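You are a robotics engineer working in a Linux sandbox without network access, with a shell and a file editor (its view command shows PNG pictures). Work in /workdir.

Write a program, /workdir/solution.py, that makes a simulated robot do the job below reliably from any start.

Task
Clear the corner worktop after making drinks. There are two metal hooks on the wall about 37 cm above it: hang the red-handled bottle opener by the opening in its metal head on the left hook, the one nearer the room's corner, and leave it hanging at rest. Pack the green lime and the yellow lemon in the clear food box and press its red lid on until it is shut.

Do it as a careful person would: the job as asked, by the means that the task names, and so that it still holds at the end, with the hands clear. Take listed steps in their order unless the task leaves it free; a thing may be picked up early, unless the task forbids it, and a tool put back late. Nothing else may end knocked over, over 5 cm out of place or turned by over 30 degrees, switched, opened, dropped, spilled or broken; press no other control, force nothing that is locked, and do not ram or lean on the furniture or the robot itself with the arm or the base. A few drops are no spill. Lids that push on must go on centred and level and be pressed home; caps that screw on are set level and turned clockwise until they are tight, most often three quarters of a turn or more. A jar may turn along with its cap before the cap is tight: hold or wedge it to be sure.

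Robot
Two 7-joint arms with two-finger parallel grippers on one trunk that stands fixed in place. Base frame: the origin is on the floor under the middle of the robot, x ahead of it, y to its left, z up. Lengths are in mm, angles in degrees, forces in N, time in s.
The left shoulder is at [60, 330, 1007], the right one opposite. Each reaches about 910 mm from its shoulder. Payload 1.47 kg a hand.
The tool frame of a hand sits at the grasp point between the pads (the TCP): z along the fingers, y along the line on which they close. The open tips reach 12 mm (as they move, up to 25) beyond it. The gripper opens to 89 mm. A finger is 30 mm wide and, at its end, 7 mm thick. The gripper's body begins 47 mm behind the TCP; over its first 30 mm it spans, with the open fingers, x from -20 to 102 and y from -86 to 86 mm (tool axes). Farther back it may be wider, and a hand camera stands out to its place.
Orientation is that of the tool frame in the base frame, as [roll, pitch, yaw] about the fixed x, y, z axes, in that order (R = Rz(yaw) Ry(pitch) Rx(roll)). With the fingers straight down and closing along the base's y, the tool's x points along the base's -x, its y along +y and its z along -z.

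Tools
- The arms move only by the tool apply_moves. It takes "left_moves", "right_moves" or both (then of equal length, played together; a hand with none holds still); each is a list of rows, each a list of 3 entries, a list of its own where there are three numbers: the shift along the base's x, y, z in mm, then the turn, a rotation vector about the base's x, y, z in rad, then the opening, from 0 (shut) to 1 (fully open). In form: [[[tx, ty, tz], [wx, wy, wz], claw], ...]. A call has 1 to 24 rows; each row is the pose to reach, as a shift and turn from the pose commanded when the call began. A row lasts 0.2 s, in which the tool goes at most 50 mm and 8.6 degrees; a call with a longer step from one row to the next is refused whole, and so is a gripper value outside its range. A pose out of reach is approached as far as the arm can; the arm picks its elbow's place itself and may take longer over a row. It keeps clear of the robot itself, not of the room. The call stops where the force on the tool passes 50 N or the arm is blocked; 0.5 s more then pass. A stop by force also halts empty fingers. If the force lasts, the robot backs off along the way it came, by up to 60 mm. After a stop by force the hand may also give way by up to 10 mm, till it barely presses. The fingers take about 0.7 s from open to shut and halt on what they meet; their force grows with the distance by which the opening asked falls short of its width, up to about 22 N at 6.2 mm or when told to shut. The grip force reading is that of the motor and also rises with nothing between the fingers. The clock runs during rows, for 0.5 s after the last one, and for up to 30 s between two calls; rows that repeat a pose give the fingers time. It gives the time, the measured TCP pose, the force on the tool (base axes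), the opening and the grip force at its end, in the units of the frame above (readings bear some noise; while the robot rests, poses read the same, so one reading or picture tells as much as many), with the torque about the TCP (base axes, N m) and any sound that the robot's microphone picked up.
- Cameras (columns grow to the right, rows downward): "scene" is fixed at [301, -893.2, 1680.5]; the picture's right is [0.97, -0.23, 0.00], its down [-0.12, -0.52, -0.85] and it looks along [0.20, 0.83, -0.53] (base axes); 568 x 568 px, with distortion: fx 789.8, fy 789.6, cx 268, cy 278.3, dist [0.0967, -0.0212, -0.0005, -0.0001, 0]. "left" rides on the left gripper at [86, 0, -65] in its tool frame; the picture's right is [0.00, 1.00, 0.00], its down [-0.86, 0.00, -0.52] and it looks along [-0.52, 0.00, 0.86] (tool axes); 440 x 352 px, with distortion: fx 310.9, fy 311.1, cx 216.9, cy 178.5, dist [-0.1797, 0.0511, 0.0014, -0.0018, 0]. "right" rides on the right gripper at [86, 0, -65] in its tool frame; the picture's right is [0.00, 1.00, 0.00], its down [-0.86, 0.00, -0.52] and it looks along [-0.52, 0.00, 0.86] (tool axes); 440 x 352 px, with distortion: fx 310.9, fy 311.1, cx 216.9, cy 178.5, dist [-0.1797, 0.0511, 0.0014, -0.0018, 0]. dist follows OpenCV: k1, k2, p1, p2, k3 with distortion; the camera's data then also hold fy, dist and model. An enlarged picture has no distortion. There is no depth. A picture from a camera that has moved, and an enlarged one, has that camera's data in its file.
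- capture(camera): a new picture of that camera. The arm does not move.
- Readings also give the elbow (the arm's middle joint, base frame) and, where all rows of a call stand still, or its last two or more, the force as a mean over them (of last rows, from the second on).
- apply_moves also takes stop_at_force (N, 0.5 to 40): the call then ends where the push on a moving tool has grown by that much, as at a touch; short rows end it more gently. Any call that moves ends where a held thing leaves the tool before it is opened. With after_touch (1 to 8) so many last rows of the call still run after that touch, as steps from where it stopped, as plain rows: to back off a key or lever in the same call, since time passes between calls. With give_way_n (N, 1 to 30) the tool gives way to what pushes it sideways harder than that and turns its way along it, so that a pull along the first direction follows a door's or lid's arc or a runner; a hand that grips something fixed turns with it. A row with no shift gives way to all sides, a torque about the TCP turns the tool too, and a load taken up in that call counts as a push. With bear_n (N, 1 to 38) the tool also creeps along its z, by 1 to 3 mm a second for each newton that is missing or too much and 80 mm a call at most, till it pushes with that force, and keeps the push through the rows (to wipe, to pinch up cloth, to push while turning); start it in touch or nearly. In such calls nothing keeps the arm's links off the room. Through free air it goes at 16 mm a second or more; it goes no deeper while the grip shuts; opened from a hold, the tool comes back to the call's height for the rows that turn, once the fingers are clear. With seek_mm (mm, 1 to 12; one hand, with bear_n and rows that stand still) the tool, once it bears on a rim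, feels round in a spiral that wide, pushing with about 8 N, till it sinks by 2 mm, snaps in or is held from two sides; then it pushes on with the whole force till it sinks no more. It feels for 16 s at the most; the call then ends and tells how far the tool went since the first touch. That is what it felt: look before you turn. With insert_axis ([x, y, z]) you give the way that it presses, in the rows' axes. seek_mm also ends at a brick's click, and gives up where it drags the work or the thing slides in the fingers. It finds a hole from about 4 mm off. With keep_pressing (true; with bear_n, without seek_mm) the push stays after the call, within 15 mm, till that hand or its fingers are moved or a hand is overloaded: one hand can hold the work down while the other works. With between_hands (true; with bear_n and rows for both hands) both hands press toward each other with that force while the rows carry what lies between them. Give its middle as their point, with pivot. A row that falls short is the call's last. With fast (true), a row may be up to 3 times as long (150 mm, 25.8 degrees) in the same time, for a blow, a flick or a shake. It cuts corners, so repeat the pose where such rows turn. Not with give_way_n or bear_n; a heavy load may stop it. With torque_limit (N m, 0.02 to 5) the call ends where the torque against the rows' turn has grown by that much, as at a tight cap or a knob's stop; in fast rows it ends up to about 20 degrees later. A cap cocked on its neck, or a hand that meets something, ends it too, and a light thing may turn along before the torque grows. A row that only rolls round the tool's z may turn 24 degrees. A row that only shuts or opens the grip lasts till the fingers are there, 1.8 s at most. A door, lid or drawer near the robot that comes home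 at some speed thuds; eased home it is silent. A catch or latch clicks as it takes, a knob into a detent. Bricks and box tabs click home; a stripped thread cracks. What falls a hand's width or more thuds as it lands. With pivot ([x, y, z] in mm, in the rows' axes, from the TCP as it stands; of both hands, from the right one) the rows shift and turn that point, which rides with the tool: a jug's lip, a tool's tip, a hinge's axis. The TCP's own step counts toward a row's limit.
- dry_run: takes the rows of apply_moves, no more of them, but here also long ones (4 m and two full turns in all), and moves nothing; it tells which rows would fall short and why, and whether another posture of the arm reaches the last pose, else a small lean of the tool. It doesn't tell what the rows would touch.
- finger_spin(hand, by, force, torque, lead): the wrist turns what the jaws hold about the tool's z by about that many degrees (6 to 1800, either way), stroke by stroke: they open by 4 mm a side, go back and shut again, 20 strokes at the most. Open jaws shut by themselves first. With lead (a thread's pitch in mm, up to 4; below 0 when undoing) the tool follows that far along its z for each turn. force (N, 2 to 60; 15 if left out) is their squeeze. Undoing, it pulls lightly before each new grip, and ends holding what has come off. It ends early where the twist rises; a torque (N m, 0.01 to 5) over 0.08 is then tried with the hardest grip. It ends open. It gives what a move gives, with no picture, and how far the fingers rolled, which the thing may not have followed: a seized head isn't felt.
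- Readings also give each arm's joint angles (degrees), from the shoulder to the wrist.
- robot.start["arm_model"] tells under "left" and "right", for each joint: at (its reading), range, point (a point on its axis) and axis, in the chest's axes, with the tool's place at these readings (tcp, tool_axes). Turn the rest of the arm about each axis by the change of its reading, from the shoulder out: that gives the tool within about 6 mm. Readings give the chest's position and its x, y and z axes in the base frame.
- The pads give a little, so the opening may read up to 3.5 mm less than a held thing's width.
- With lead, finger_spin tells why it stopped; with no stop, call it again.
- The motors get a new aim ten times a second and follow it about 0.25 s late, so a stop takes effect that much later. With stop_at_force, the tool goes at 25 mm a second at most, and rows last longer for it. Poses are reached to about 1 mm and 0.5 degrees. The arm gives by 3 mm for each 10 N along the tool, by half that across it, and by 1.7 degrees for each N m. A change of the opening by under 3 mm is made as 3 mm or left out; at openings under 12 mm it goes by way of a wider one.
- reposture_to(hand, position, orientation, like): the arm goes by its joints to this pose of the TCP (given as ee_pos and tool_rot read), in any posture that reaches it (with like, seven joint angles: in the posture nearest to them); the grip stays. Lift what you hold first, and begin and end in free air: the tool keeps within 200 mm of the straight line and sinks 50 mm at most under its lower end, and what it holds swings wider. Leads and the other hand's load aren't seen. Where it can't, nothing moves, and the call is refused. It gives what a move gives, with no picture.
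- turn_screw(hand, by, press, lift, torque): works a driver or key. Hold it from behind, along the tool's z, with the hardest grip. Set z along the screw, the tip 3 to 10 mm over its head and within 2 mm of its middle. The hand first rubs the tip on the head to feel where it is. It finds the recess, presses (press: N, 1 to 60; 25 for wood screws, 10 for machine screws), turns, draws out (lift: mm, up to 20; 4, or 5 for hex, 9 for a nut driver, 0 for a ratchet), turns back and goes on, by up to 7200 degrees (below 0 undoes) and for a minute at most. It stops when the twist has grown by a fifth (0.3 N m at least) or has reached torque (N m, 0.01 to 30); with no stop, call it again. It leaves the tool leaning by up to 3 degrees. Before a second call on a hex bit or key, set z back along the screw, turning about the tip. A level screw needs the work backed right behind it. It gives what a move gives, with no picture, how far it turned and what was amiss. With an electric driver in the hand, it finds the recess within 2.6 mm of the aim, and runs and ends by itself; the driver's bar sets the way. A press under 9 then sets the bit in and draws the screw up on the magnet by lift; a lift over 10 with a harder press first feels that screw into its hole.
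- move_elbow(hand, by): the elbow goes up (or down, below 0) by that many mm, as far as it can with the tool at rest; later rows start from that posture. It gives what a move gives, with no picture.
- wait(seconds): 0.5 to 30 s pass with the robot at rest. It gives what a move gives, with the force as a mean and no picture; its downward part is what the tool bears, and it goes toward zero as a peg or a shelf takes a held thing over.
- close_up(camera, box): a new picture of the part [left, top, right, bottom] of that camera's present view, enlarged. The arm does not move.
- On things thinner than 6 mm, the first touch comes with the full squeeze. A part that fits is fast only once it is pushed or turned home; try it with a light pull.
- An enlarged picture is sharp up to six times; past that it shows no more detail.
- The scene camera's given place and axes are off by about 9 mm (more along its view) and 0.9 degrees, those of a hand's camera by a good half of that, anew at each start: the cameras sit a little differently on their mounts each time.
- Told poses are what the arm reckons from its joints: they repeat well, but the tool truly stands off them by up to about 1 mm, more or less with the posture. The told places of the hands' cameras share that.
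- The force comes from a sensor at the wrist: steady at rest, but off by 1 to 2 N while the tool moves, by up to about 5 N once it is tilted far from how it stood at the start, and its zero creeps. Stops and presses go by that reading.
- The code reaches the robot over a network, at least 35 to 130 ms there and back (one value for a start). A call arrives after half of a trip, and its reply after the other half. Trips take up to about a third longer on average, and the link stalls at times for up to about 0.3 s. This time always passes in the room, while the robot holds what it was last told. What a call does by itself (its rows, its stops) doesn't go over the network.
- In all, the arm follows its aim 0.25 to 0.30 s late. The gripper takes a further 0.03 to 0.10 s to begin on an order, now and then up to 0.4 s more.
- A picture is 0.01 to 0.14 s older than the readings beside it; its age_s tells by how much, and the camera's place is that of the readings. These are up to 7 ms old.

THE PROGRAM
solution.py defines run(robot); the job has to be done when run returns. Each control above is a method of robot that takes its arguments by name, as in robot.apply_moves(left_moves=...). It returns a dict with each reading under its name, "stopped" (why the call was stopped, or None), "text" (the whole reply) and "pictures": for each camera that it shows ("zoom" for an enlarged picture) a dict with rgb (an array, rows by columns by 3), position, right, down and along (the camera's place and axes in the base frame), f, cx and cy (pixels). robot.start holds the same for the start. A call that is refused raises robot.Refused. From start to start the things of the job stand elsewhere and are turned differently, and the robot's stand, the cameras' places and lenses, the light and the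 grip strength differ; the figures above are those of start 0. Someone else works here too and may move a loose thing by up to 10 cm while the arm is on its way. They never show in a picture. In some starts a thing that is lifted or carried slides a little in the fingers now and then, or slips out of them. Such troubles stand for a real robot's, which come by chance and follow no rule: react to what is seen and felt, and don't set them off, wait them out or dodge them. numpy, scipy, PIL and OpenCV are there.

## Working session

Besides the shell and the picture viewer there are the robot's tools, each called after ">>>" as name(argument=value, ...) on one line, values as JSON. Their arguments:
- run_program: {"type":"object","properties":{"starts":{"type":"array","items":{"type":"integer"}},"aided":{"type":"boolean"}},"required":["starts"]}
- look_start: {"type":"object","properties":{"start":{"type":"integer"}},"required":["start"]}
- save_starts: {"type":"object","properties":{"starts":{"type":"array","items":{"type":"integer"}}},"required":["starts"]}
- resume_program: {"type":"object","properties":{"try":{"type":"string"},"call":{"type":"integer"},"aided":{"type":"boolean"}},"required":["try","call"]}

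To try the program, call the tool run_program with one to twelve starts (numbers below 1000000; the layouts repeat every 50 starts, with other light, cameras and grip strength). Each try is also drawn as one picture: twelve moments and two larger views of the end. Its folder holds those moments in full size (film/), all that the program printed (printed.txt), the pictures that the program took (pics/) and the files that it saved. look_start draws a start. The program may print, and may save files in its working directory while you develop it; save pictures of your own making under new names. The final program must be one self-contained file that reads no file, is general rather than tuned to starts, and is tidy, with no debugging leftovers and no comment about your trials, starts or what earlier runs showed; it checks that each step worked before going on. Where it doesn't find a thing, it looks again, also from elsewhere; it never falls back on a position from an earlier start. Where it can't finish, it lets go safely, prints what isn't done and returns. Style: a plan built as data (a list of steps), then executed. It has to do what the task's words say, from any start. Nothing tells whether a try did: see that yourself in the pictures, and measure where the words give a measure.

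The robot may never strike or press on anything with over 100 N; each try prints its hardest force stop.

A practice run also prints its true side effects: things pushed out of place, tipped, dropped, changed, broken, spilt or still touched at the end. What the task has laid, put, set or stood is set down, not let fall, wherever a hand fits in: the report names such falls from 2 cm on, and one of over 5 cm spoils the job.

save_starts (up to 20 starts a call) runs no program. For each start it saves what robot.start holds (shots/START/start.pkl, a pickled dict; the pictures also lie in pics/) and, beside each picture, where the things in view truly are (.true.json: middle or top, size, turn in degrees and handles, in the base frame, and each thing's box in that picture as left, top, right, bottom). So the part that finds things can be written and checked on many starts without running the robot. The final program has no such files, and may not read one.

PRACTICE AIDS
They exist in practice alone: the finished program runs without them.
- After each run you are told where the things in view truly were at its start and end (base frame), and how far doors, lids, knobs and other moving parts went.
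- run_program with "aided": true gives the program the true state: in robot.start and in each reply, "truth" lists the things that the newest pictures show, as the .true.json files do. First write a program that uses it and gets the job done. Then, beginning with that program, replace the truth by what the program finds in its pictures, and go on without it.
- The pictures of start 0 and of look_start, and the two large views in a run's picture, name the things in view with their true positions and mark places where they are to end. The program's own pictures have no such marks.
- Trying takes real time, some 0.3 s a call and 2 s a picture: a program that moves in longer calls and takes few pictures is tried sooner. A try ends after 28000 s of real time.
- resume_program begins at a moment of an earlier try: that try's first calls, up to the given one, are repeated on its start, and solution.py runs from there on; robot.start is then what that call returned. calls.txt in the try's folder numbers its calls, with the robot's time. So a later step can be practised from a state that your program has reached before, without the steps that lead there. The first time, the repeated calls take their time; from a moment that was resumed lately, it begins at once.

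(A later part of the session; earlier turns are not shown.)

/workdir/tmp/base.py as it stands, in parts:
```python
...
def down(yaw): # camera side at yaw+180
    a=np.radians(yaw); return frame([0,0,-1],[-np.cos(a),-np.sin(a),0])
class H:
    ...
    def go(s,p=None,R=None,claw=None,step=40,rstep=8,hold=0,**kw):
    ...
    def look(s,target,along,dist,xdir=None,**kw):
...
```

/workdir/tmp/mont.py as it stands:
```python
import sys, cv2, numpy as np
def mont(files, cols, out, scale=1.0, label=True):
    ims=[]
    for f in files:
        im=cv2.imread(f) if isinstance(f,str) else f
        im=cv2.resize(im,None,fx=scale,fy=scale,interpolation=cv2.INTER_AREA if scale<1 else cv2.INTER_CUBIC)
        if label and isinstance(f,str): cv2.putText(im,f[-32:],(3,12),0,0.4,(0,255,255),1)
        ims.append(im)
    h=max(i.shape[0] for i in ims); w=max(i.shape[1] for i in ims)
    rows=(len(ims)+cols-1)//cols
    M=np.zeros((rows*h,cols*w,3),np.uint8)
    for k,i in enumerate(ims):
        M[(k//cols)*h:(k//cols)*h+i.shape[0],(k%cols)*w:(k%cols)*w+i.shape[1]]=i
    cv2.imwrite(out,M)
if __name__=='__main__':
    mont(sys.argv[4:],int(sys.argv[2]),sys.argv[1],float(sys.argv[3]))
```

```bash
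cd /workdir && ls runs/005_start0 runs/005_start0/pics runs/005_start0/film; cat runs/005_start0/calls.txt | cut -c1-200; head -c 3500 runs/005_start0/printed.txt; python3 tmp/mont.py tmp/m1.png 3 1.4 $(ls runs/005_start0/pics/*.png | grep -v 000_)
```

```text
runs/005_start0:
calls.txt
film
film.png
pics
printed.txt
solution.py

runs/005_start0/film:
00_0s.png
01_0s.png
02_7s.png
03_7s.png
04_7s.png
05_14s.png
06_14s.png
07_20s.png
08_20s.png
09_20s.png
10_21s.png
11_21s.png

runs/005_start0/pics:
000_left.json
000_left.png
000_right.json
000_right.png
000_scene.json
000_scene.png
002_right.json
002_right.png
003_zoom.json
003_zoom.png
005_zoom.json
005_zoom.png
008_zoom.json
008_zoom.png
012_zoom.json
012_zoom.png
015_left.json
015_left.png
016_zoom.json
016_zoom.png
019_left.json
019_left.png
020_zoom.json
020_zoom.png
1 2.8 s apply_moves
2 2.9 s capture
3 3.0 s close_up
4 4.7 s apply_moves
5 4.8 s close_up
6 6.7 s apply_moves
7 6.8 s close_up
8 10.1 s apply_moves
9 13.5 s apply_moves
10 13.6 s close_up
11 15.5 s apply_moves
12 17.9 s apply_moves
13 18.0 s capture
14 18.1 s close_up
15 20.3 s apply_moves
16 20.4 s capture
17 20.5 s close_up
[{'name': 'bottle opener', 'centre': [489.0, 364.0, 812.0], 'size': [140.0, 41.0, 23.0], 'yaw': -20.0, 'tilt': 0, 'foot_top_z': [800.0, 823.0], 'handles': [[460.0, 375.0, 811.0]]}, {'name': 'lime', 'centre': [480.0, 230.0, 823.0], 'size': [59.0, 48.0, 46.0], 'yaw': 0.0, 'tilt': 0, 'foot_top_z': [800.0, 846.0]}, {'name': 'food box', 'centre': [533.0, 42.0, 830.0], 'size': [162.0, 90.0, 61.0], 'yaw': 36.0, 'tilt': 0, 'foot_top_z': [800.0, 861.0]}, {'name': 'lemon', 'centre': [798.0, -46.0, 828.0], 'size': [84.0, 58.0, 57.0], 'yaw': -97.0, 'tilt': 0, 'foot_top_z': [800.0, 857.0]}, {'name': 'light switch', 'centre': [455.0, 440.0, 1236.0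], 'moves': 'turns', 'axis': [1.0, 0.0, 0.0], 'pivot': [455.0, 442.0, 1236.0], 'now': 6.0, 'shut_open': [-6.0, 6.0]}]
right t 2.8 cmd [ 501.3 -130.   977.6] at [ 501.3 -130.1  977.3] [180.0, -14.6, -179.8] F [-0.3, -0.5, -0.4] T [0.07, -0.02, -0.02] w 88.8 0.1 q [26.9, 13.7, -5.8, 96.6, 6.6, 83.6, -160.7] None 
t: 2.8
left_ee_pos: [289.6, 137.3, 1297.9]
left_tool_rot: [180.0, 0.0, -180.0]
left_force: [0.1, 0.1, -0.1]
left_ft_torque: [-0.01, 0.02, 0.0]
left_width: 88.8
left_gripper_force: 0.1
left_joint angles: [46.1, -16.2, -4.1, 75.4, -1.3, 120.7, -138.5]
left_elbow: [40.9, 355.0, 1302.9]
right_ee_pos: [501.3, -130.1, 977.3]
right_tool_rot: [180.0, -14.6, -179.8]
right_force: [-0.3, -0.5, -0.4]
right_ft_torque: [0.07, -0.02, -0.02]
right_width: 88.8
right_gripper_force: 0.1
right_joint angles: [26.9, 13.7, -5.8, 96.6, 6.6, 83.6, -160.7]
right_elbow: [169.0, -279.9, 1278.9]
right joints allow a turn about the tool's z of: [340.0, -10.0]
chest position: [0.2, 0.0, 1006.9]
chest axes: [[1.0, 0.0, 0.0], [0.0, 1.0, 0.0], [0.0, 0.0, 1.0]]
dict_keys(['stopped', 'text', 't', 'left_ee_pos', 'left_tool_rot', 'left_force', 'left_ft_torque', 'left_width', 'left_gripper_force', 'left_joint angles', 'left_elbow', 'right_ee_pos', 'right_tool_rot', 'right_force', 'right_ft_torque', 'right_width', 'right_gripper_force', 'right_joint angles', 'right_elbow', "right joints allow a turn about the tool's z of", 'chest position', 'chest axes', 'truth', 'pictures']) dict_keys([])
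taken
dict_keys(['stopped', 'text', 'taken', 'truth', 'pictures'])
1.39 times; it has an f, cx and cy of its own
{'position': array([ 433.7, -130.7, 1062.1]), 'right': array([-2.3e-03,  1.0e+00, -8.0e-04]), 'down': array([0.9579, 0.0024, 0.2871]), 'along': array([ 2.871e-01, -1.000e-04, -9.579e-01]), 'f': 430.7, 'cx': 214.6, 'cy': 173.4, 'age_s': 0.034, 'rgb': (351, 440, 3)}
right t 4.7 cmd [ 429.  -130.   922.8] at [ 428.9 -129.6  922.7] [179.8, 22.1, 179.8] F [-0.1, -0.4, 0.4] T [0.06, 0.01, 0.04] w 88.8 0.1 q [28.4, -17.3, 3.4, 149.0, -20.6, 30.8, -131.9] None 
right t 6.7 cmd [ 513.8   42.  1032.9] at [ 513.4   42.2 1033.5] [-179.9, -14.3, -180.0] F [-0.7, 0.2, 0.2] T [-0.03, -0.12, 0.01] w 88.8 0.0 q [33.1, 37.1, 5.0, 52.9, 5.7, 101.6, -142.1] None 
right t 10.1 cmd [ 400. -250. 1100.] at [ 401.1 -249.7 1099.6] [-179.9, -0.3, -179.9] F [-0.4, 0.0, 0.4] T [0.0, -0.06, 0.0] w 88.8 0.1 q [23.7, -24.4, -8.0, 118.4, -3.4, 86.1, -163.4] None 
left t 13.5 cmd [498.9 348.6 966. ] at [481.  325.8 998.9] [174.4, -17.4, -178.8] F [-0.1, 0.1, 0.0] T [-0.02, 0.01, -0.01] w 88.8 0.0 q [-5.9, 4.4, 9.2, 104.7, -4.8, 88.7, -175.4] stopped in row 12 (left hand): the arm was blocked (forearm on something outside); the commanded pose is now the measured one 
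left t 15.5 cmd [ 450.  160. 1150.] at [ 449.7  161.8 1149.4] [180.0, -0.2, -179.9] F [0.3, 0.1, -0.5] T [-0.01, 
```

View /workdir/tmp/m1.png

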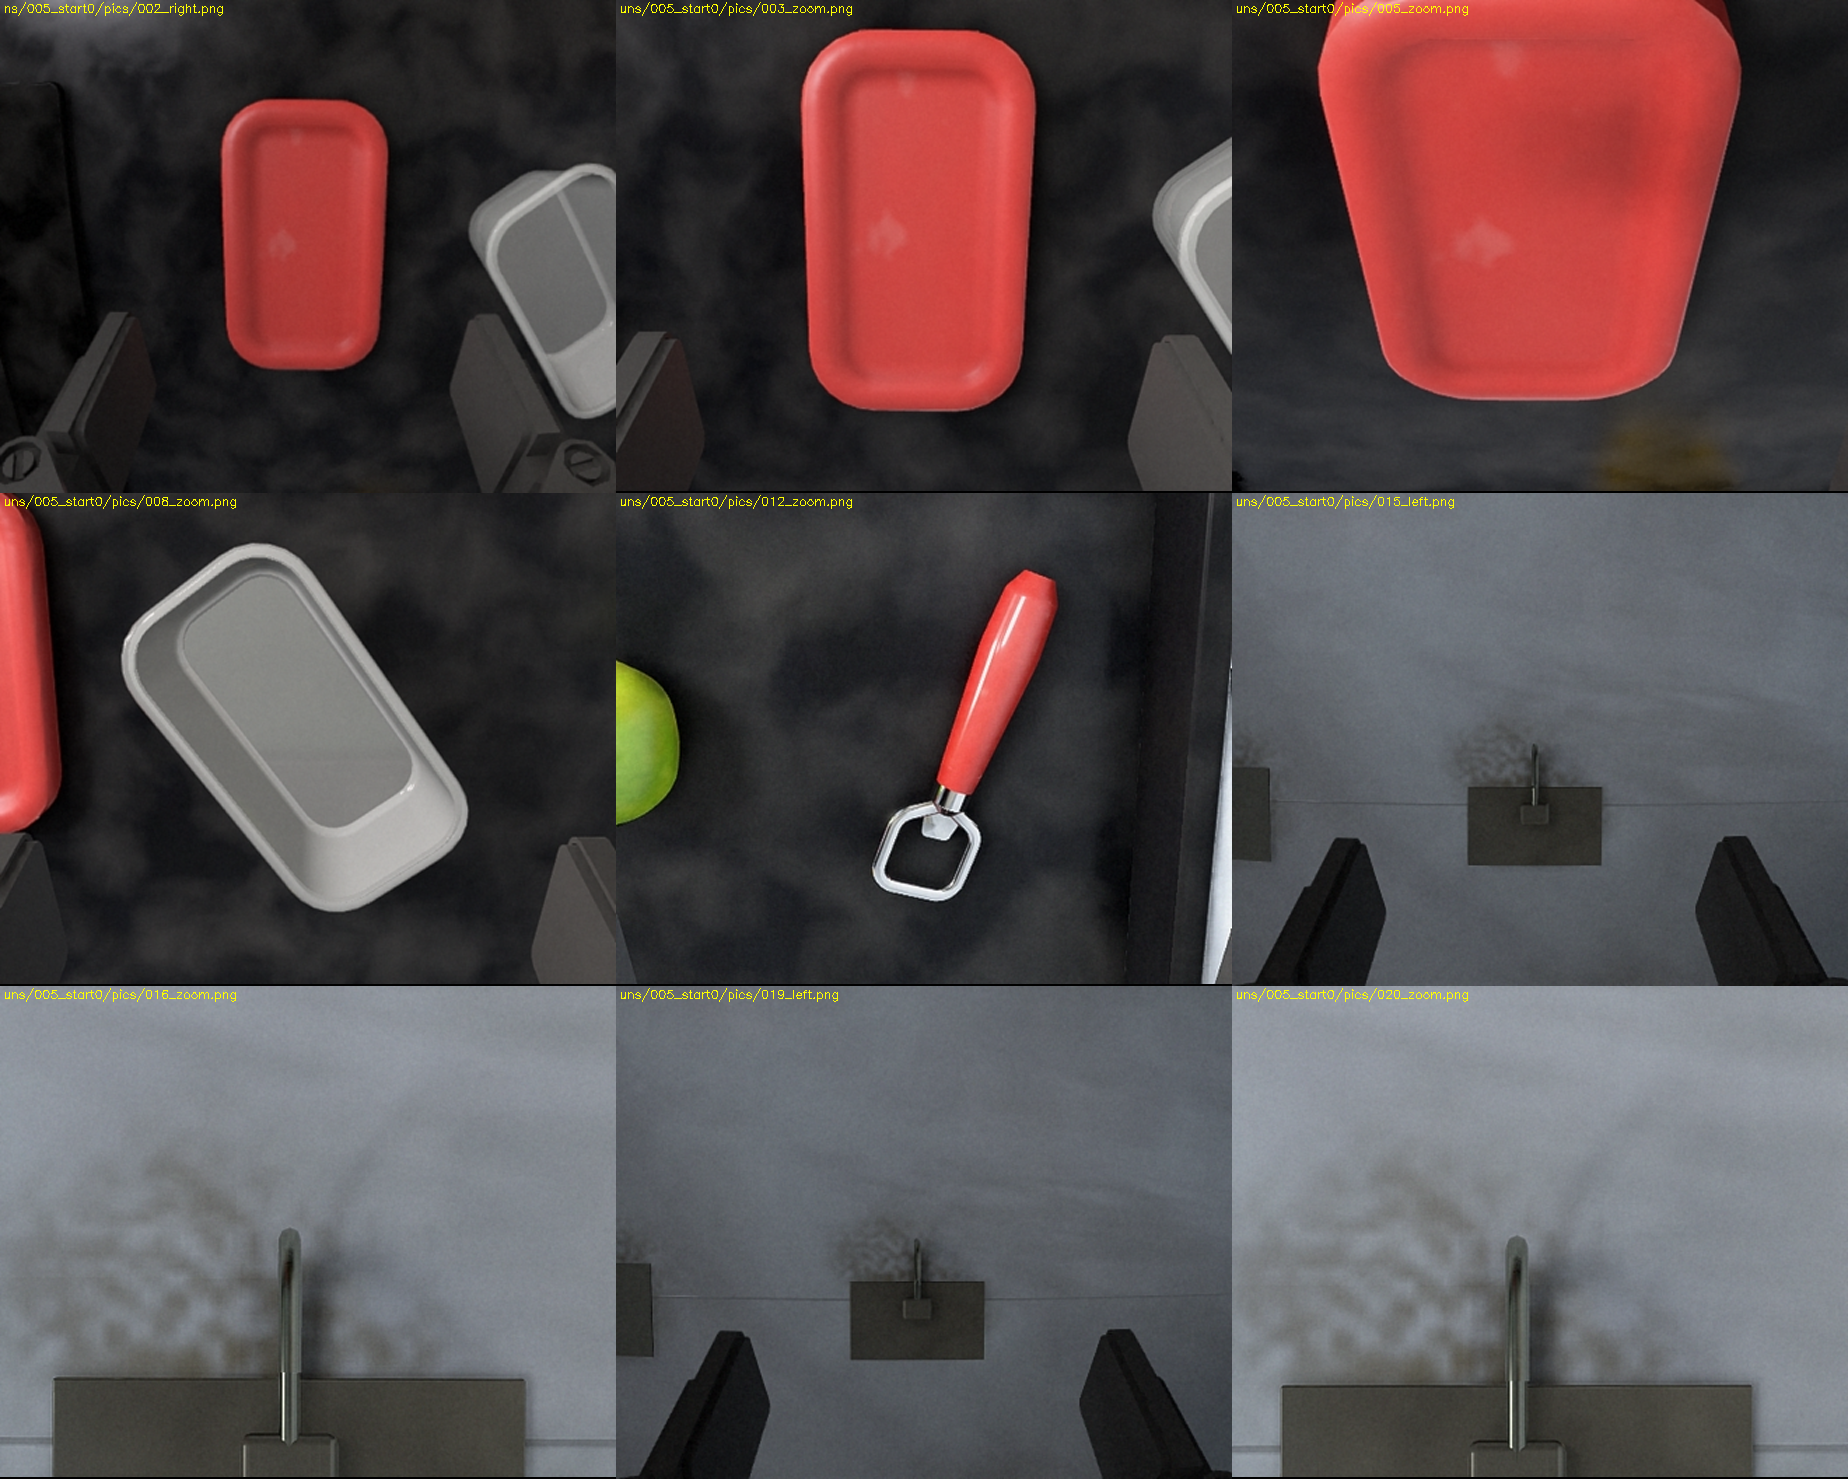

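View /workdir/runs/005_start0/film.png

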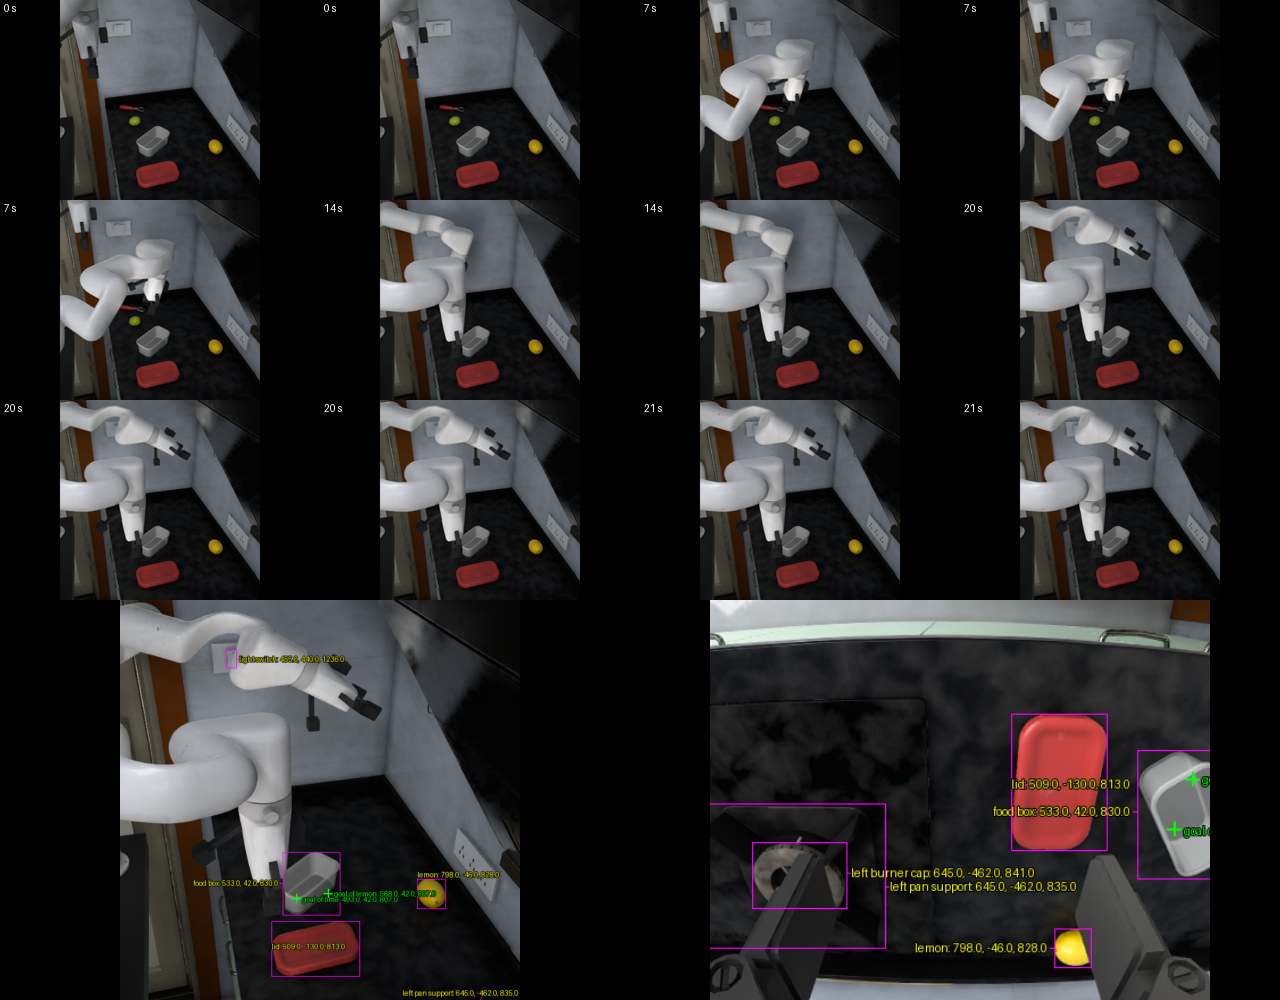

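```bash
cd /workdir && cat > tmp/kin.py <<'E'
import numpy as np, cv2, pickle
from scipy.spatial.transform import Rotation as Rot
def rod(a,t):
    K=np.array([[0,-a[2],a[1]],[a[2],0,-a[0]],[-a[1],a[0],0]]); return np.eye(3)+np.sin(t)*K+(1-np.cos(t))*K@K
class Kin:
    def __init__(s,start,side):
        m=start['arm_model'][side]; s.at=np.array(m['at']); s.rng=np.array(m['range'])
        c=np.array(start['chest position'])
        s.P=np.array(m['point'])+c; s.A=np.array(m['axis']); s.A/=np.linalg.norm(s.A,axis=1)[:,None]
        s.tcp=np.array(m['tcp'])+c; s.T=np.array(m['tool_axes']).T
    def links(s,q):
        R=np.eye(3); t=np.zeros(3); out=[]
        for i in range(7):
            r=rod(s.A[i],np.radians(q[i]-s.at[i])); t=t+R@(s.P[i]-r@s.P[i]); R=R@r; out.append((R,t))
        return out
    def fk(s,q):
        L=s.links(q); P=np.array([R@p+t for (R,t),p in zip(L,s.P)]); A=np.array([R@a for (R,t),a in zip(L,s.A)])
        R,t=L[-1]; return P,A,R@s.tcp+t,R@s.T
def proj(pic,X):
    X=np.atleast_2d(X)-pic['position']; z=X@pic['along']; x=X@pic['right']/z; y=X@pic['down']/z
    if 'dist' in pic:
        k1,k2,p1,p2,k3=pic['dist']; r2=x*x+y*y; g=1+k1*r2+k2*r2*r2+k3*r2**3
        x,y=x*g+2*p1*x*y+p2*(r2+2*x*x),y*g+p1*(r2+2*y*y)+2*p2*x*y
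    return np.stack([pic['cx']+pic['f']*x,pic['cy']+pic.get('fy',pic['f'])*y],-1),z
E
python3 - <<'E'
import sys; sys.path.insert(0,'tmp')
from kin import *
np.set_printoptions(precision=2,suppress=True,linewidth=150)
d=pickle.load(open('shots/0/start.pkl','rb'))
for side in ['left','right']:
    K=Kin(d,side)
    P,A,p,R=K.fk(np.zeros(7)); print(side); print(P); print(A); print(p); print(R)
K=Kin(d,'left')
for q in ([-5.9, 4.4, 9.2, 104.7, -4.8, 88.7, -175.4],[-0.9, 1.6, 17.7, 101.9, -37.7, 24.0, -135.9],[-59.5, 9.3, 81.5, 100.5, -53.9, 29.8, -126.2]):
    P,A,p,R=K.fk(q); print(np.hstack([P,A])); print(p)
E
cat tmp/base.py > solution.py; cat >> solution.py <<'E'
def run(robot):
    L=H(robot,'left'); Rr=H(robot,'right')
    log=[]
    def shot(tag,cam='scene',box=None):
        rep=robot.capture(camera=cam) if box is None else robot.close_up(camera=cam,box=box)
        st=robot.wait(seconds=0.5)
        log.append((tag,list(rep['pictures'].values())[0],{k:v for k,v in st.items() if k!='pictures'}))
    rep=robot.dry_run(left_moves=[[[100,0,-100],[0,0,0],1],[[200,0,-300],[0,0,0.5],1],[[900,0,-300],[0,0,0.5],1]]); print({k:v for k,v in rep.items() if k!='truth'})
    Rr.go([300,-450,1250])
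    L.go([480,120,1020])
    for yaw in (0,45,90,135,180,270):
        L.go(R=down(yaw)); shot('hand')
        if yaw in (0,90): shot('handzoom',box=[80,100,380,400])
    L.go(R=down(180));L.go(R=down(90)); L.go(R=down(20))
    L.go(claw=0,hold=4);shot('handzoom',box=[80,100,380,400])
    L.go([420,150,1150],down(20),claw=1)
    L.look([853,0,1300],[1,-0.3,0.2],480); shot('room','left')
    L.look([853,100,1400],[1,-0.2,0.5],520); shot('room','left')
    L.go([420,150,1150],down(20))
    Rr.go([350,-300,1150])
    Rr.look([853,0,1300],[1,0.5,0.2],620); shot('room','right')
    Rr.look([300,330,1250],[0.05,1,0.0],620); shot('arm','right')
    pickle.dump(log,open('log.pkl','wb'))
E
```

```text
left
[[  60.2   330.   1006.9 ]
 [  60.2   330.   1006.9 ]
 [  60.25  329.98 1299.94]
 [ 112.75  330.06 1299.92]
 [  35.27  329.99 1642.4 ]
 [  35.27  329.99 1642.4 ]
 [ -40.74  330.03 1739.41]]
[[ 0.  0. -1.]
 [-0.  1. -0.]
 [-0.  0. -1.]
 [-0.  1. -0.]
 [-0. -0. -1.]
 [-0.  1. -0.]
 [ 0. -0. -1.]]
[ -40.73  330.1  1889.21]
[[-1.  0. -0.]
 [-0. -1.  0.]
 [-0.  0.  1.]]
right
[[  60.2  -330.   1006.9 ]
 [  60.2  -330.   1006.9 ]
 [  60.21 -329.95 1299.94]
 [ 112.71 -330.01 1299.91]
 [  35.19 -329.97 1642.38]
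 [  35.19 -329.97 1642.38]
 [ -40.86 -330.   1739.4 ]]
[[ 0.  0.  1.]
 [-0.  1. -0.]
 [ 0. -0.  1.]
 [-0.  1. -0.]
 [-0.  0.  1.]
 [-0.  1. -0.]
 [-0.  0.  1.]]
[ -40.95 -329.98 1889.2 ]
[[-1. -0. -0.]
 [ 0. -1.  0.]
 [-0.  0.  1.]]
[[  60.2   330.   1006.9     0.      0.     -1.  ]
 [  60.2   330.   1006.9    -0.1     0.99   -0.  ]
 [  82.61  332.29 1299.07   -0.08   -0.01   -1.  ]
 [ 134.87  329.34 1295.07    0.06    1.     -0.01]
 [ 483.29  308.89 1256.57   -0.94    0.06    0.33]
 [ 483.29  308.89 1256.57    0.08    0.99    0.07]
 [ 526.53  313.03 1141.25    0.3    -0.09    0.95]]
[481.76 326.33 998.91]
[[  60.2   330.   1006.9     0.      0.     -1.  ]
 [  60.2   330.   1006.9    -0.02    1.      0.  ]
 [  68.43  330.11 1299.82   -0.03   -0.     -1.  ]
 [ 118.69  315.02 1298.41    0.29    0.96   -0.01]
 [ 454.8   213.49 1294.26   -0.93    0.28    0.23]
 [ 454.8   213.49 1294.26    0.37    0.72    0.59]
 [ 566.09  160.75 1289.76   -0.85    0.      0.53]]
[ 693.4   160.51 1210.81]
[[  60.2   330.   1006.9     0.      0.     -1.  ]
 [  60.2   330.   1006.9    -0.86    0.51    0.  ]
 [  84.28  370.83 1296.08   -0.08   -0.14   -0.99]
 [ 132.93  351.16 1294.8     0.37    0.92   -0.16]
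 [ 459.01  221.01 1300.04   -0.9     0.4     0.2 ]
 [ 459.01  221.01 1300.04    0.42    0.6     0.69]
 [ 565.6   160.41 1287.67   -0.85   -0.      0.52]]
[ 693.25  161.06 1209.28]
```

>>> run_program(starts=[10])

```text
start 10: the program ran to its end; ended at 57 s after 46 calls; force stops 0; side effects: slider right is still touched; picture: runs/006_start10/film.png
truly, at the start (base frame, mm): bottle opener middle [665.0, 299.0, 812.0], turned -7.0 degrees; left corner hook top [853.0, 158.0, 1172.0], turned -90.0 degrees; lime middle [421.0, 209.0, 823.0], turned 94.0 degrees; food box middle [536.0, 30.0, 830.0], turned -150.0 degrees; lemon middle [797.0, -114.0, 828.0], turned -177.0 degrees
truly, at the end (base frame, mm): left corner hook top [853.0, 158.0, 1172.0], turned -90.0 degrees; lemon middle [797.0, -114.0, 828.0], turned -177.0 degrees; light switch middle [455.0, 440.0, 1236.0], turned to 6.0 degrees (shut -6.0, open 6.0)
truly, parts that move: light switch turns from -6 (shut) to 6 (open) degrees: 6 at the start, 6 to 6 on the way, 6 at the end
F [0.0, -0.2, 0.0] T [0.04, 0.0, 0.01] w 88.9 0.0 q [44.6, -1.6, -17.7, 109.9, -0.5, 71.7, 27.1] None 
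left t 24.0 cmd [ 480.  120. 1020.] at [ 480.2  119.7 1019.9] [180.0, 0.0, 90.1] F [0.7, 0.2, 0.3] T [-0.02, 0.11, -0.01] w 88.9 0.1 q [41.3, -1.7, -14.5, 110.0, -0.4, 71.6, 117.0] None 
left t 28.3 cmd [ 480.  120. 1020.] at [ 480.4  119.7 1019.8] [-179.9, 0.1, -0.1] F [0.3, 0.4, -0.2] T [-0.07, 0.05, -0.01] w 88.9 0.0 q [40.3, -1.6, -13.6, 109.9, -0.4, 71.7, 26.8] None 
left t 31.4 cmd [ 480.  120. 1020.] at [ 480.5  120.  1019.8] [-179.9, 0.1, -89.9] F [0.5, 0.0, 0.5] T [0.0, 0.08, -0.01] w 88.9 0.0 q [39.5, -1.6, -12.7, 110.0, -0.5, 71.5, -63.0] None 
left t 33.9 cmd [ 480.  120. 1020.] at [ 480.6  120.2 1019.8] [-179.9, 0.1, -160.0] F [0.3, 0.1, 0.2] T [-0.02, 0.04, 0.0] w 88.9 0.0 q [38.9, -1.7, -12.3, 110.1, -0.4, 71.4, -133.2] None 
left t 36.1 cmd [ 480.  120. 1020.] at [ 480.6  120.2 1019.8] [-179.9, 0.1, -159.9] F [0.3, 0.2, 0.5] T [-0.03, 0.05, -0.01] w 0.0 16.6 q [38.9, -1.7, -12.3, 110.1, -0.4, 71.4, -133.1] None 
left t 38.7 cmd [ 420.  150. 1150.] at [ 419.9  149.8 1149.3] [179.9, -0.1, -159.9] F [0.2, 0.3, 0.1] T [-0.04, 0.03, -0.01] w 88.9 0.1 q [45.2, -13.0, -15.6, 100.1, -3.5, 92.6, -130.0] None 
left t 41.4 cmd [ 488.5  109.4 1267.7] at [ 488.5  109.7 1268. ] [179.7, 69.6, 163.1] F [-0.3, -0.5, 0.5] T [0.02, 0.08, 0.11] w 88.9 0.1 q [37.5, -35.0, -8.3, 132.3, -51.2, 19.3, -130.1] None 
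left t 44.0 cmd [ 466.1  177.4 1251. ] at [ 466.1  177.7 1250.3] [-179.0, 84.9, 169.8] F [0.0, -1.1, 0.2] T [0.0, 0.07, 0.19] w 88.9 0.1 q [-25.4, -49.5, 19.6, 145.9, -70.6, -25.6, -97.3] None 
left t 47.0 cmd [ 420.  150. 1150.] at [ 457.6  172.8 1229.3] [-170.2, 66.7, -175.9] F [-0.4, -0.9, 0.2] T [0.04, 0.04, 0.17] w 88.9 0.1 q [28.1, -46.1, -2.8, 143.0, -50.0, 24.8, -122.6] stopped in row 5 (left hand): the arm was blocked; the commanded pose is now the measured one 
right t 48.8 cmd [ 350. -300. 1150.] at [ 349.6 -300.6 1149.5] [-179.9, -0.2, 179.9] F [-0.6, 0.0, 0.0] T [0.0, -0.1, 0.0] w 88.9 0.0 q [63.4, -43.9, -31.9, 115.1, -22.1, 103.3, -145.9] None 
right t 51.5 cmd [ 389.  -232.  1247.7] at [ 389.4 -231.6 1247.6] [-180.0, 69.1, -153.4] F [-1.8, -0.6, 3.1] T [-0.16, 0.28, -0.04] w 88.9 0.2 q [63.6, -79.7, -26.1, 148.8, -58.5, 44.8, -147.9] None 
right t 55.7 cmd [ 274.  -189.2 1289.9] at [ 274.3 -188.9 1290. ] [-179.6, 58.7, -92.8] F [-1.5, -0.8, 4.5] T [-0.51, -0.08, -0.19] w 88.9 0.1 q [124.1, -95.6, -16.8, 123.1, -41.6, 90.1, -175.1] None
```

```bash
cd /workdir && head -c 2200 runs/006_start10/printed.txt; ls runs/006_start10; python3 tmp/mont.py tmp/m1.png 4 0.85 $(ls runs/006_start10/pics/*.png | grep -v 000_)
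```

```text
{'stopped': None, 'text': 'left hand would fall short: row 3 (row 3: the arm is stretched; short by 490.0 mm and 0.0 degrees; no clear posture reaches the last pose from here)', 'left hand would fall short': 'row 3 (row 3: the arm is stretched; short by 490.0 mm and 0.0 degrees; no clear posture reaches the last pose from here)', 'pictures': {}}
right t 2.5 cmd [ 300. -450. 1250.] at [ 300.  -450.1 1249.5] [179.8, -0.1, -180.0] F [0.2, 0.1, 0.0] T [0.0, 0.03, 0.0] w 88.9 0.1 q [60.5, -47.6, -33.1, 91.5, -30.0, 126.9, -162.4] None 
left t 4.6 cmd [ 480.  120. 1020.] at [ 480.4  120.4 1019.4] [-180.0, -0.1, 180.0] F [0.1, 0.3, 0.4] T [-0.04, 0.01, -0.01] w 88.9 0.0 q [51.8, -1.6, -25.0, 109.9, -0.7, 71.7, -152.9] None 
left t 5.4 cmd [ 480.  120. 1020.] at [ 480.   120.2 1019.5] [-179.9, 0.0, 180.0] F [0.1, 0.3, -0.2] T [-0.05, 0.02, 0.0] w 88.9 0.1 q [51.8, -1.9, -24.9, 110.1, -0.8, 71.5, -152.9] None 
left t 9.6 cmd [ 480.  120. 1020.] at [ 480.1  120.1 1019.6] [180.0, 0.1, -134.7] F [0.3, 0.4, 0.4] T [-0.07, 0.05, 0.0] w 88.9 0.1 q [49.9, -1.8, -23.0, 110.1, -0.8, 71.5, -107.5] None 
left t 12.6 cmd [ 480.  120. 1020.] at [ 480.   119.9 1019.6] [-179.9, 0.1, -90.0] F [0.2, 0.1, 0.3] T [0.0, 0.02, 0.0] w 88.9 0.0 q [48.1, -1.7, -21.1, 110.0, -0.8, 71.6, -62.9] None 
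left t 16.8 cmd [ 480.  120. 1020.] at [ 480.2  119.8 1019.8] [-179.9, 0.1, -44.8] F [0.8, 0.1, 0.1] T [-0.02, 0.11, -0.01] w 88.9 0.0 q [46.3, -1.7, -19.4, 110.0, -0.7, 71.6, -17.7] None 
left t 19.8 cmd [ 480.  120. 1020.] at [ 480.2  119.6 1019.9] [-179.9, 0.0, 0.0] F [0.0, -0.2, 0.0] T [0.04, 0.0, 0.01] w 88.9 0.0 q [44.6, -1.6, -17.7, 109.9, -0.5, 71.7, 27.1] None 
left t 24.0 cmd [ 480.  120. 1020.] at [ 480.2  119.7 1019.9] [180.0, 0.0, 90.1] F [0.7, 0.2, 0.3] T [-0.02, 0.11, -0.01] w 88.9 0.1 q [41.3, -1.7, -14.5, 110.0, -0.4, 71.6, 117.0] None 
left t 28.3 cmd [ 480.  120. 1020.] at [ 480.4  119.7 1019.8] [-179.9, 0.1, -0.1] F [0.3, 0.4, -0.2] T [-0.07, 0.05, -0.01] w 88.9 0.0 q [40.3, -1.6, -13.6, 109.9, -0.4, 71.7, 26.8] None 
left t 31.4 cmd [ 480.  120. 1020.] at [ 480.5  120.  1019.8] [-179.9, 0.1, -89.9] F [0.5, 0.0, 0.5] T [0.0, 0.08, -0.01] w 88.9 0.0 q [39.5, -1.6, -12.7, 110.0, -0.calls.txt
film
film.png
log.pkl
pics
printed.txt
solution.py
```

View /workdir/tmp/m1.png

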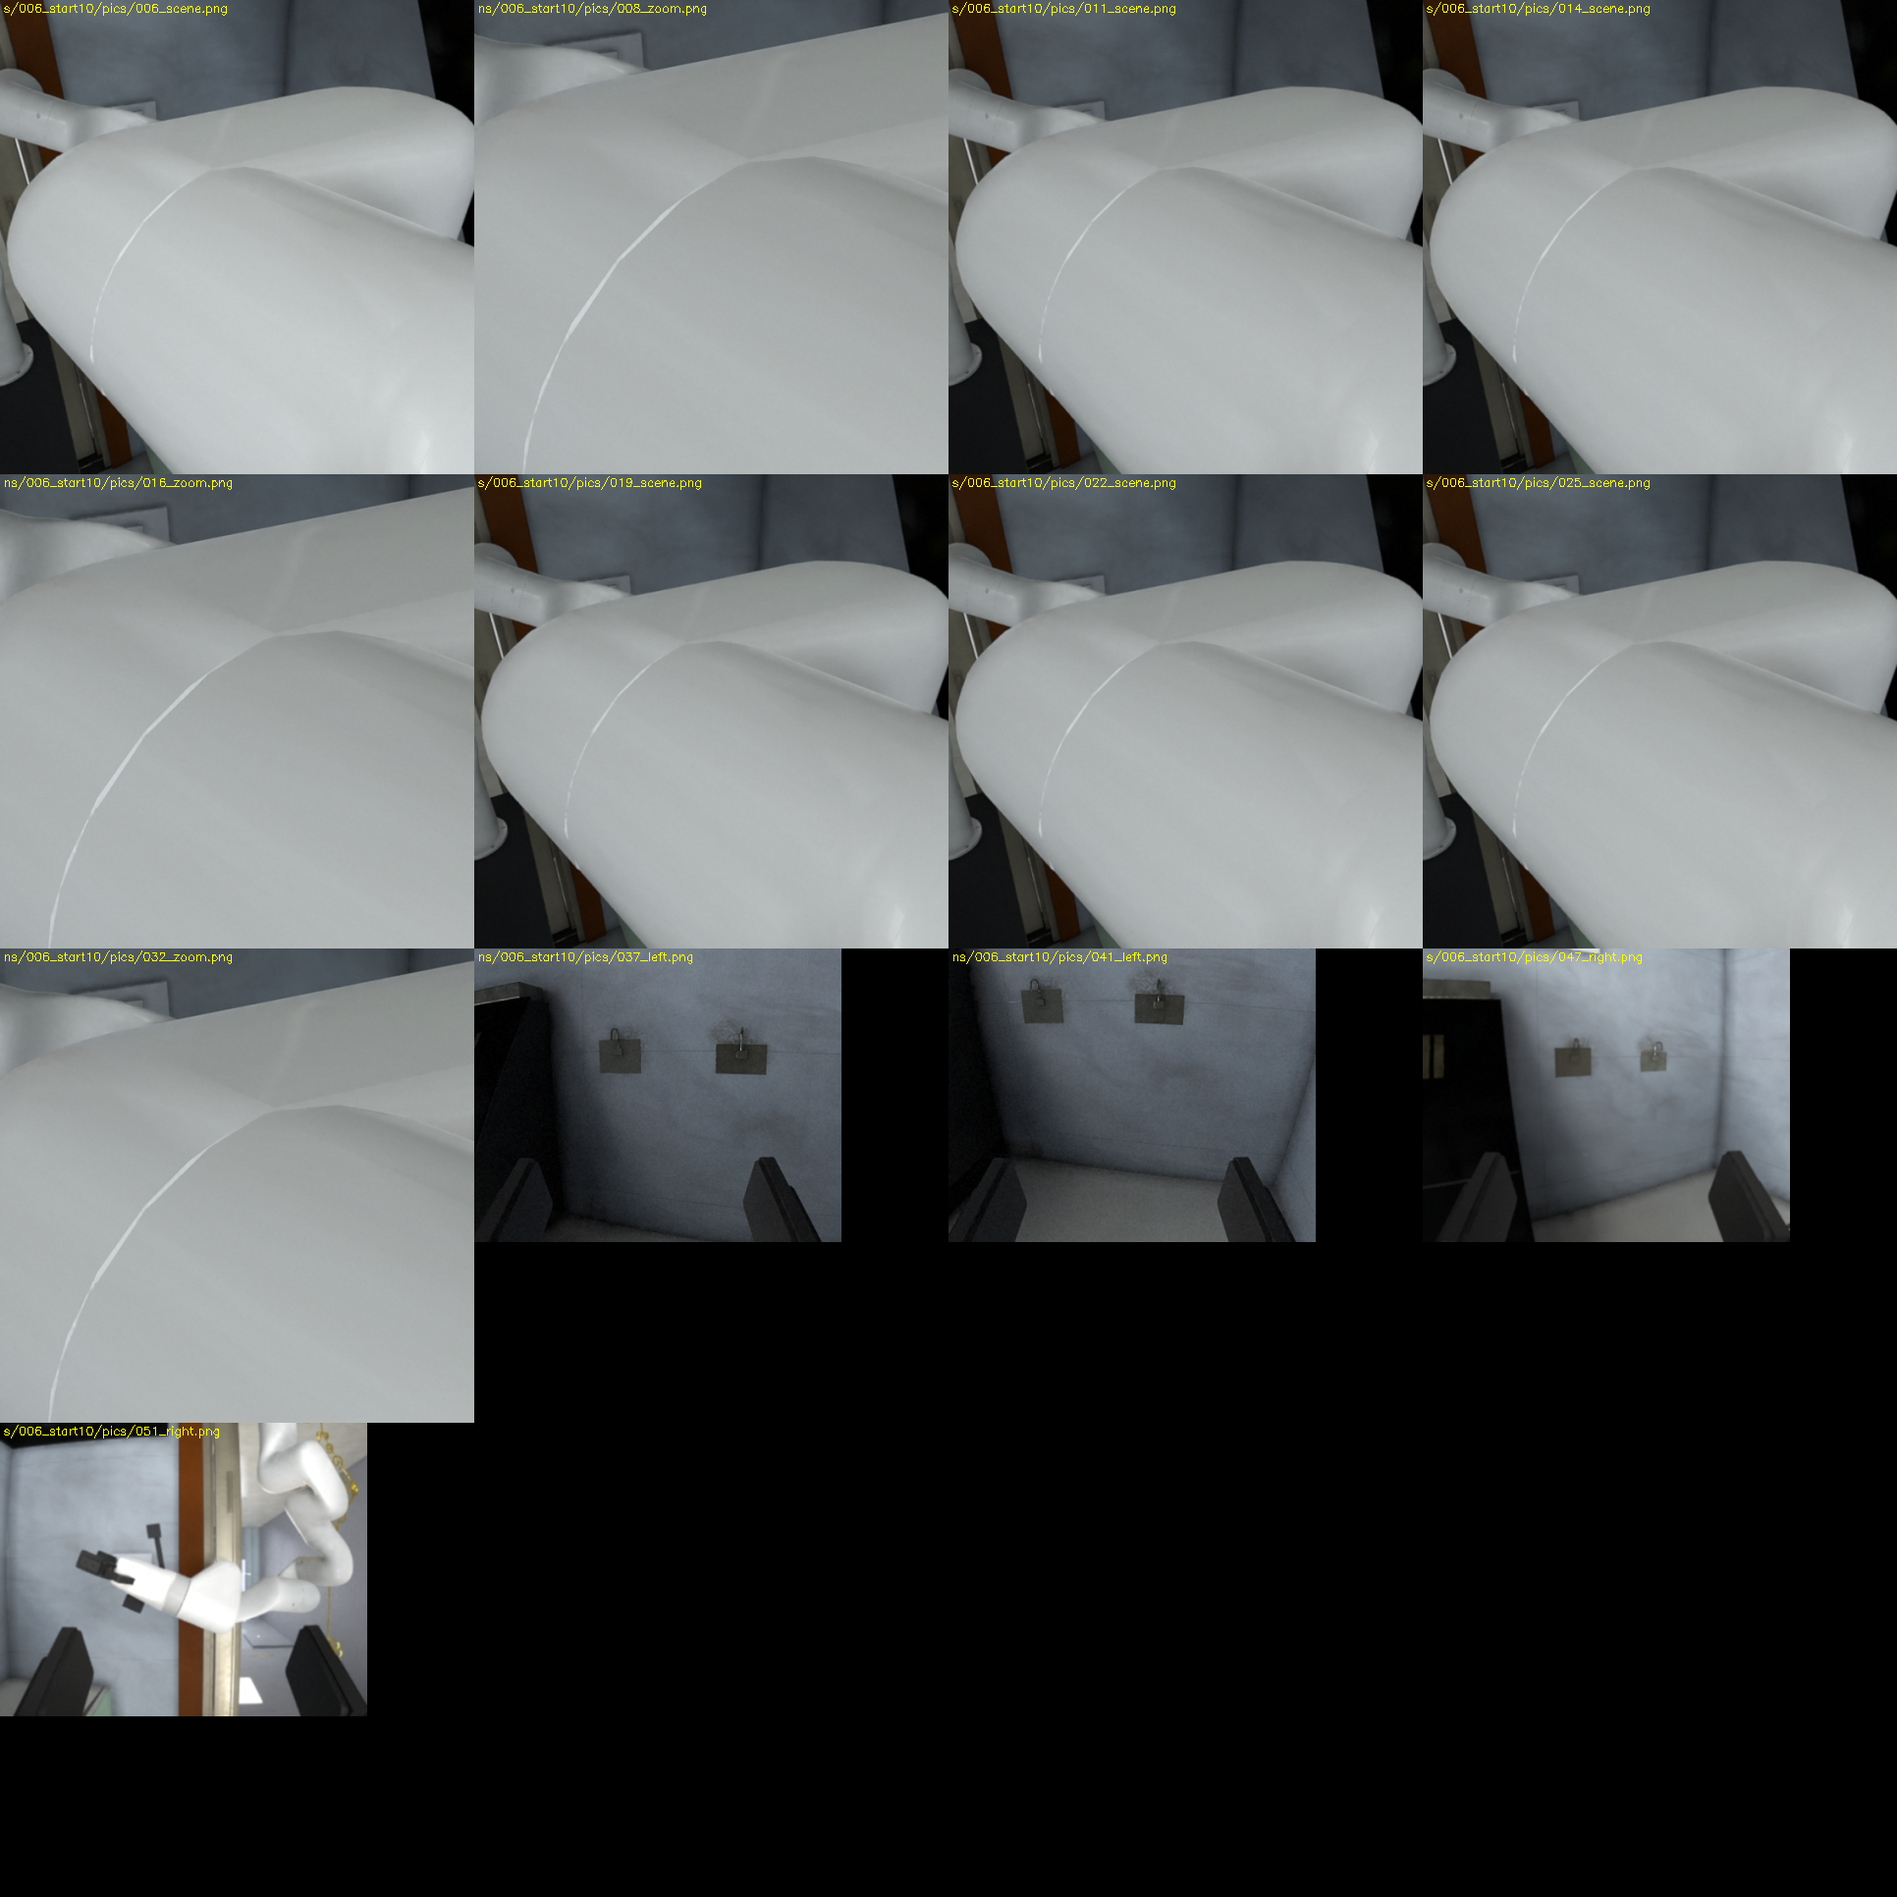

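```bash
cd /workdir && cat > tmp/ov.py <<'E'
import sys; sys.path.insert(0,'/workdir/tmp')
from kin import *
from mont import mont
def skel(im,pic,start,rep,sc=1,spheres=None):
    for side in ['left','right']:
        K=Kin(start,side); P,A,p,R=K.fk(rep[side+'_joint angles'])
        pts=np.vstack([P,p]); uv,z=proj(pic,pts)
        for i in range(7):
            if z[i]>50 and z[i+1]>50: cv2.line(im,tuple((uv[i]*sc).astype(int).tolist()),tuple((uv[i+1]*sc).astype(int).tolist()),(0,0,255),1)
        for j in (1,3,5):
            for k in range(-150,151,50):
                u,z=proj(pic,P[j]+A[j]*k)
                if z[0]>50 and abs(u).max()<3000: cv2.circle(im,tuple((u[0]*sc).astype(int).tolist()),2,(255,0,0) if k>0 else (0,160,0),-1)
if __name__=='__main__':
    ims=[]
    for s in map(int,sys.argv[1:]):
        d=pickle.load(open(f'/workdir/shots/{s}/start.pkl','rb')); pic=d['pictures']['scene']
        im=np.ascontiguousarray(pic['rgb'][...,::-1]); skel(im,pic,d,d); cv2.putText(im,str(s),(3,14),0,0.5,(0,255,255)); ims.append(im)
    mont(ims,3,'/workdir/tmp/m1.png',1)
E
python3 tmp/ov.py 29 34 43 24 19 37
```

```text
(no output)
```

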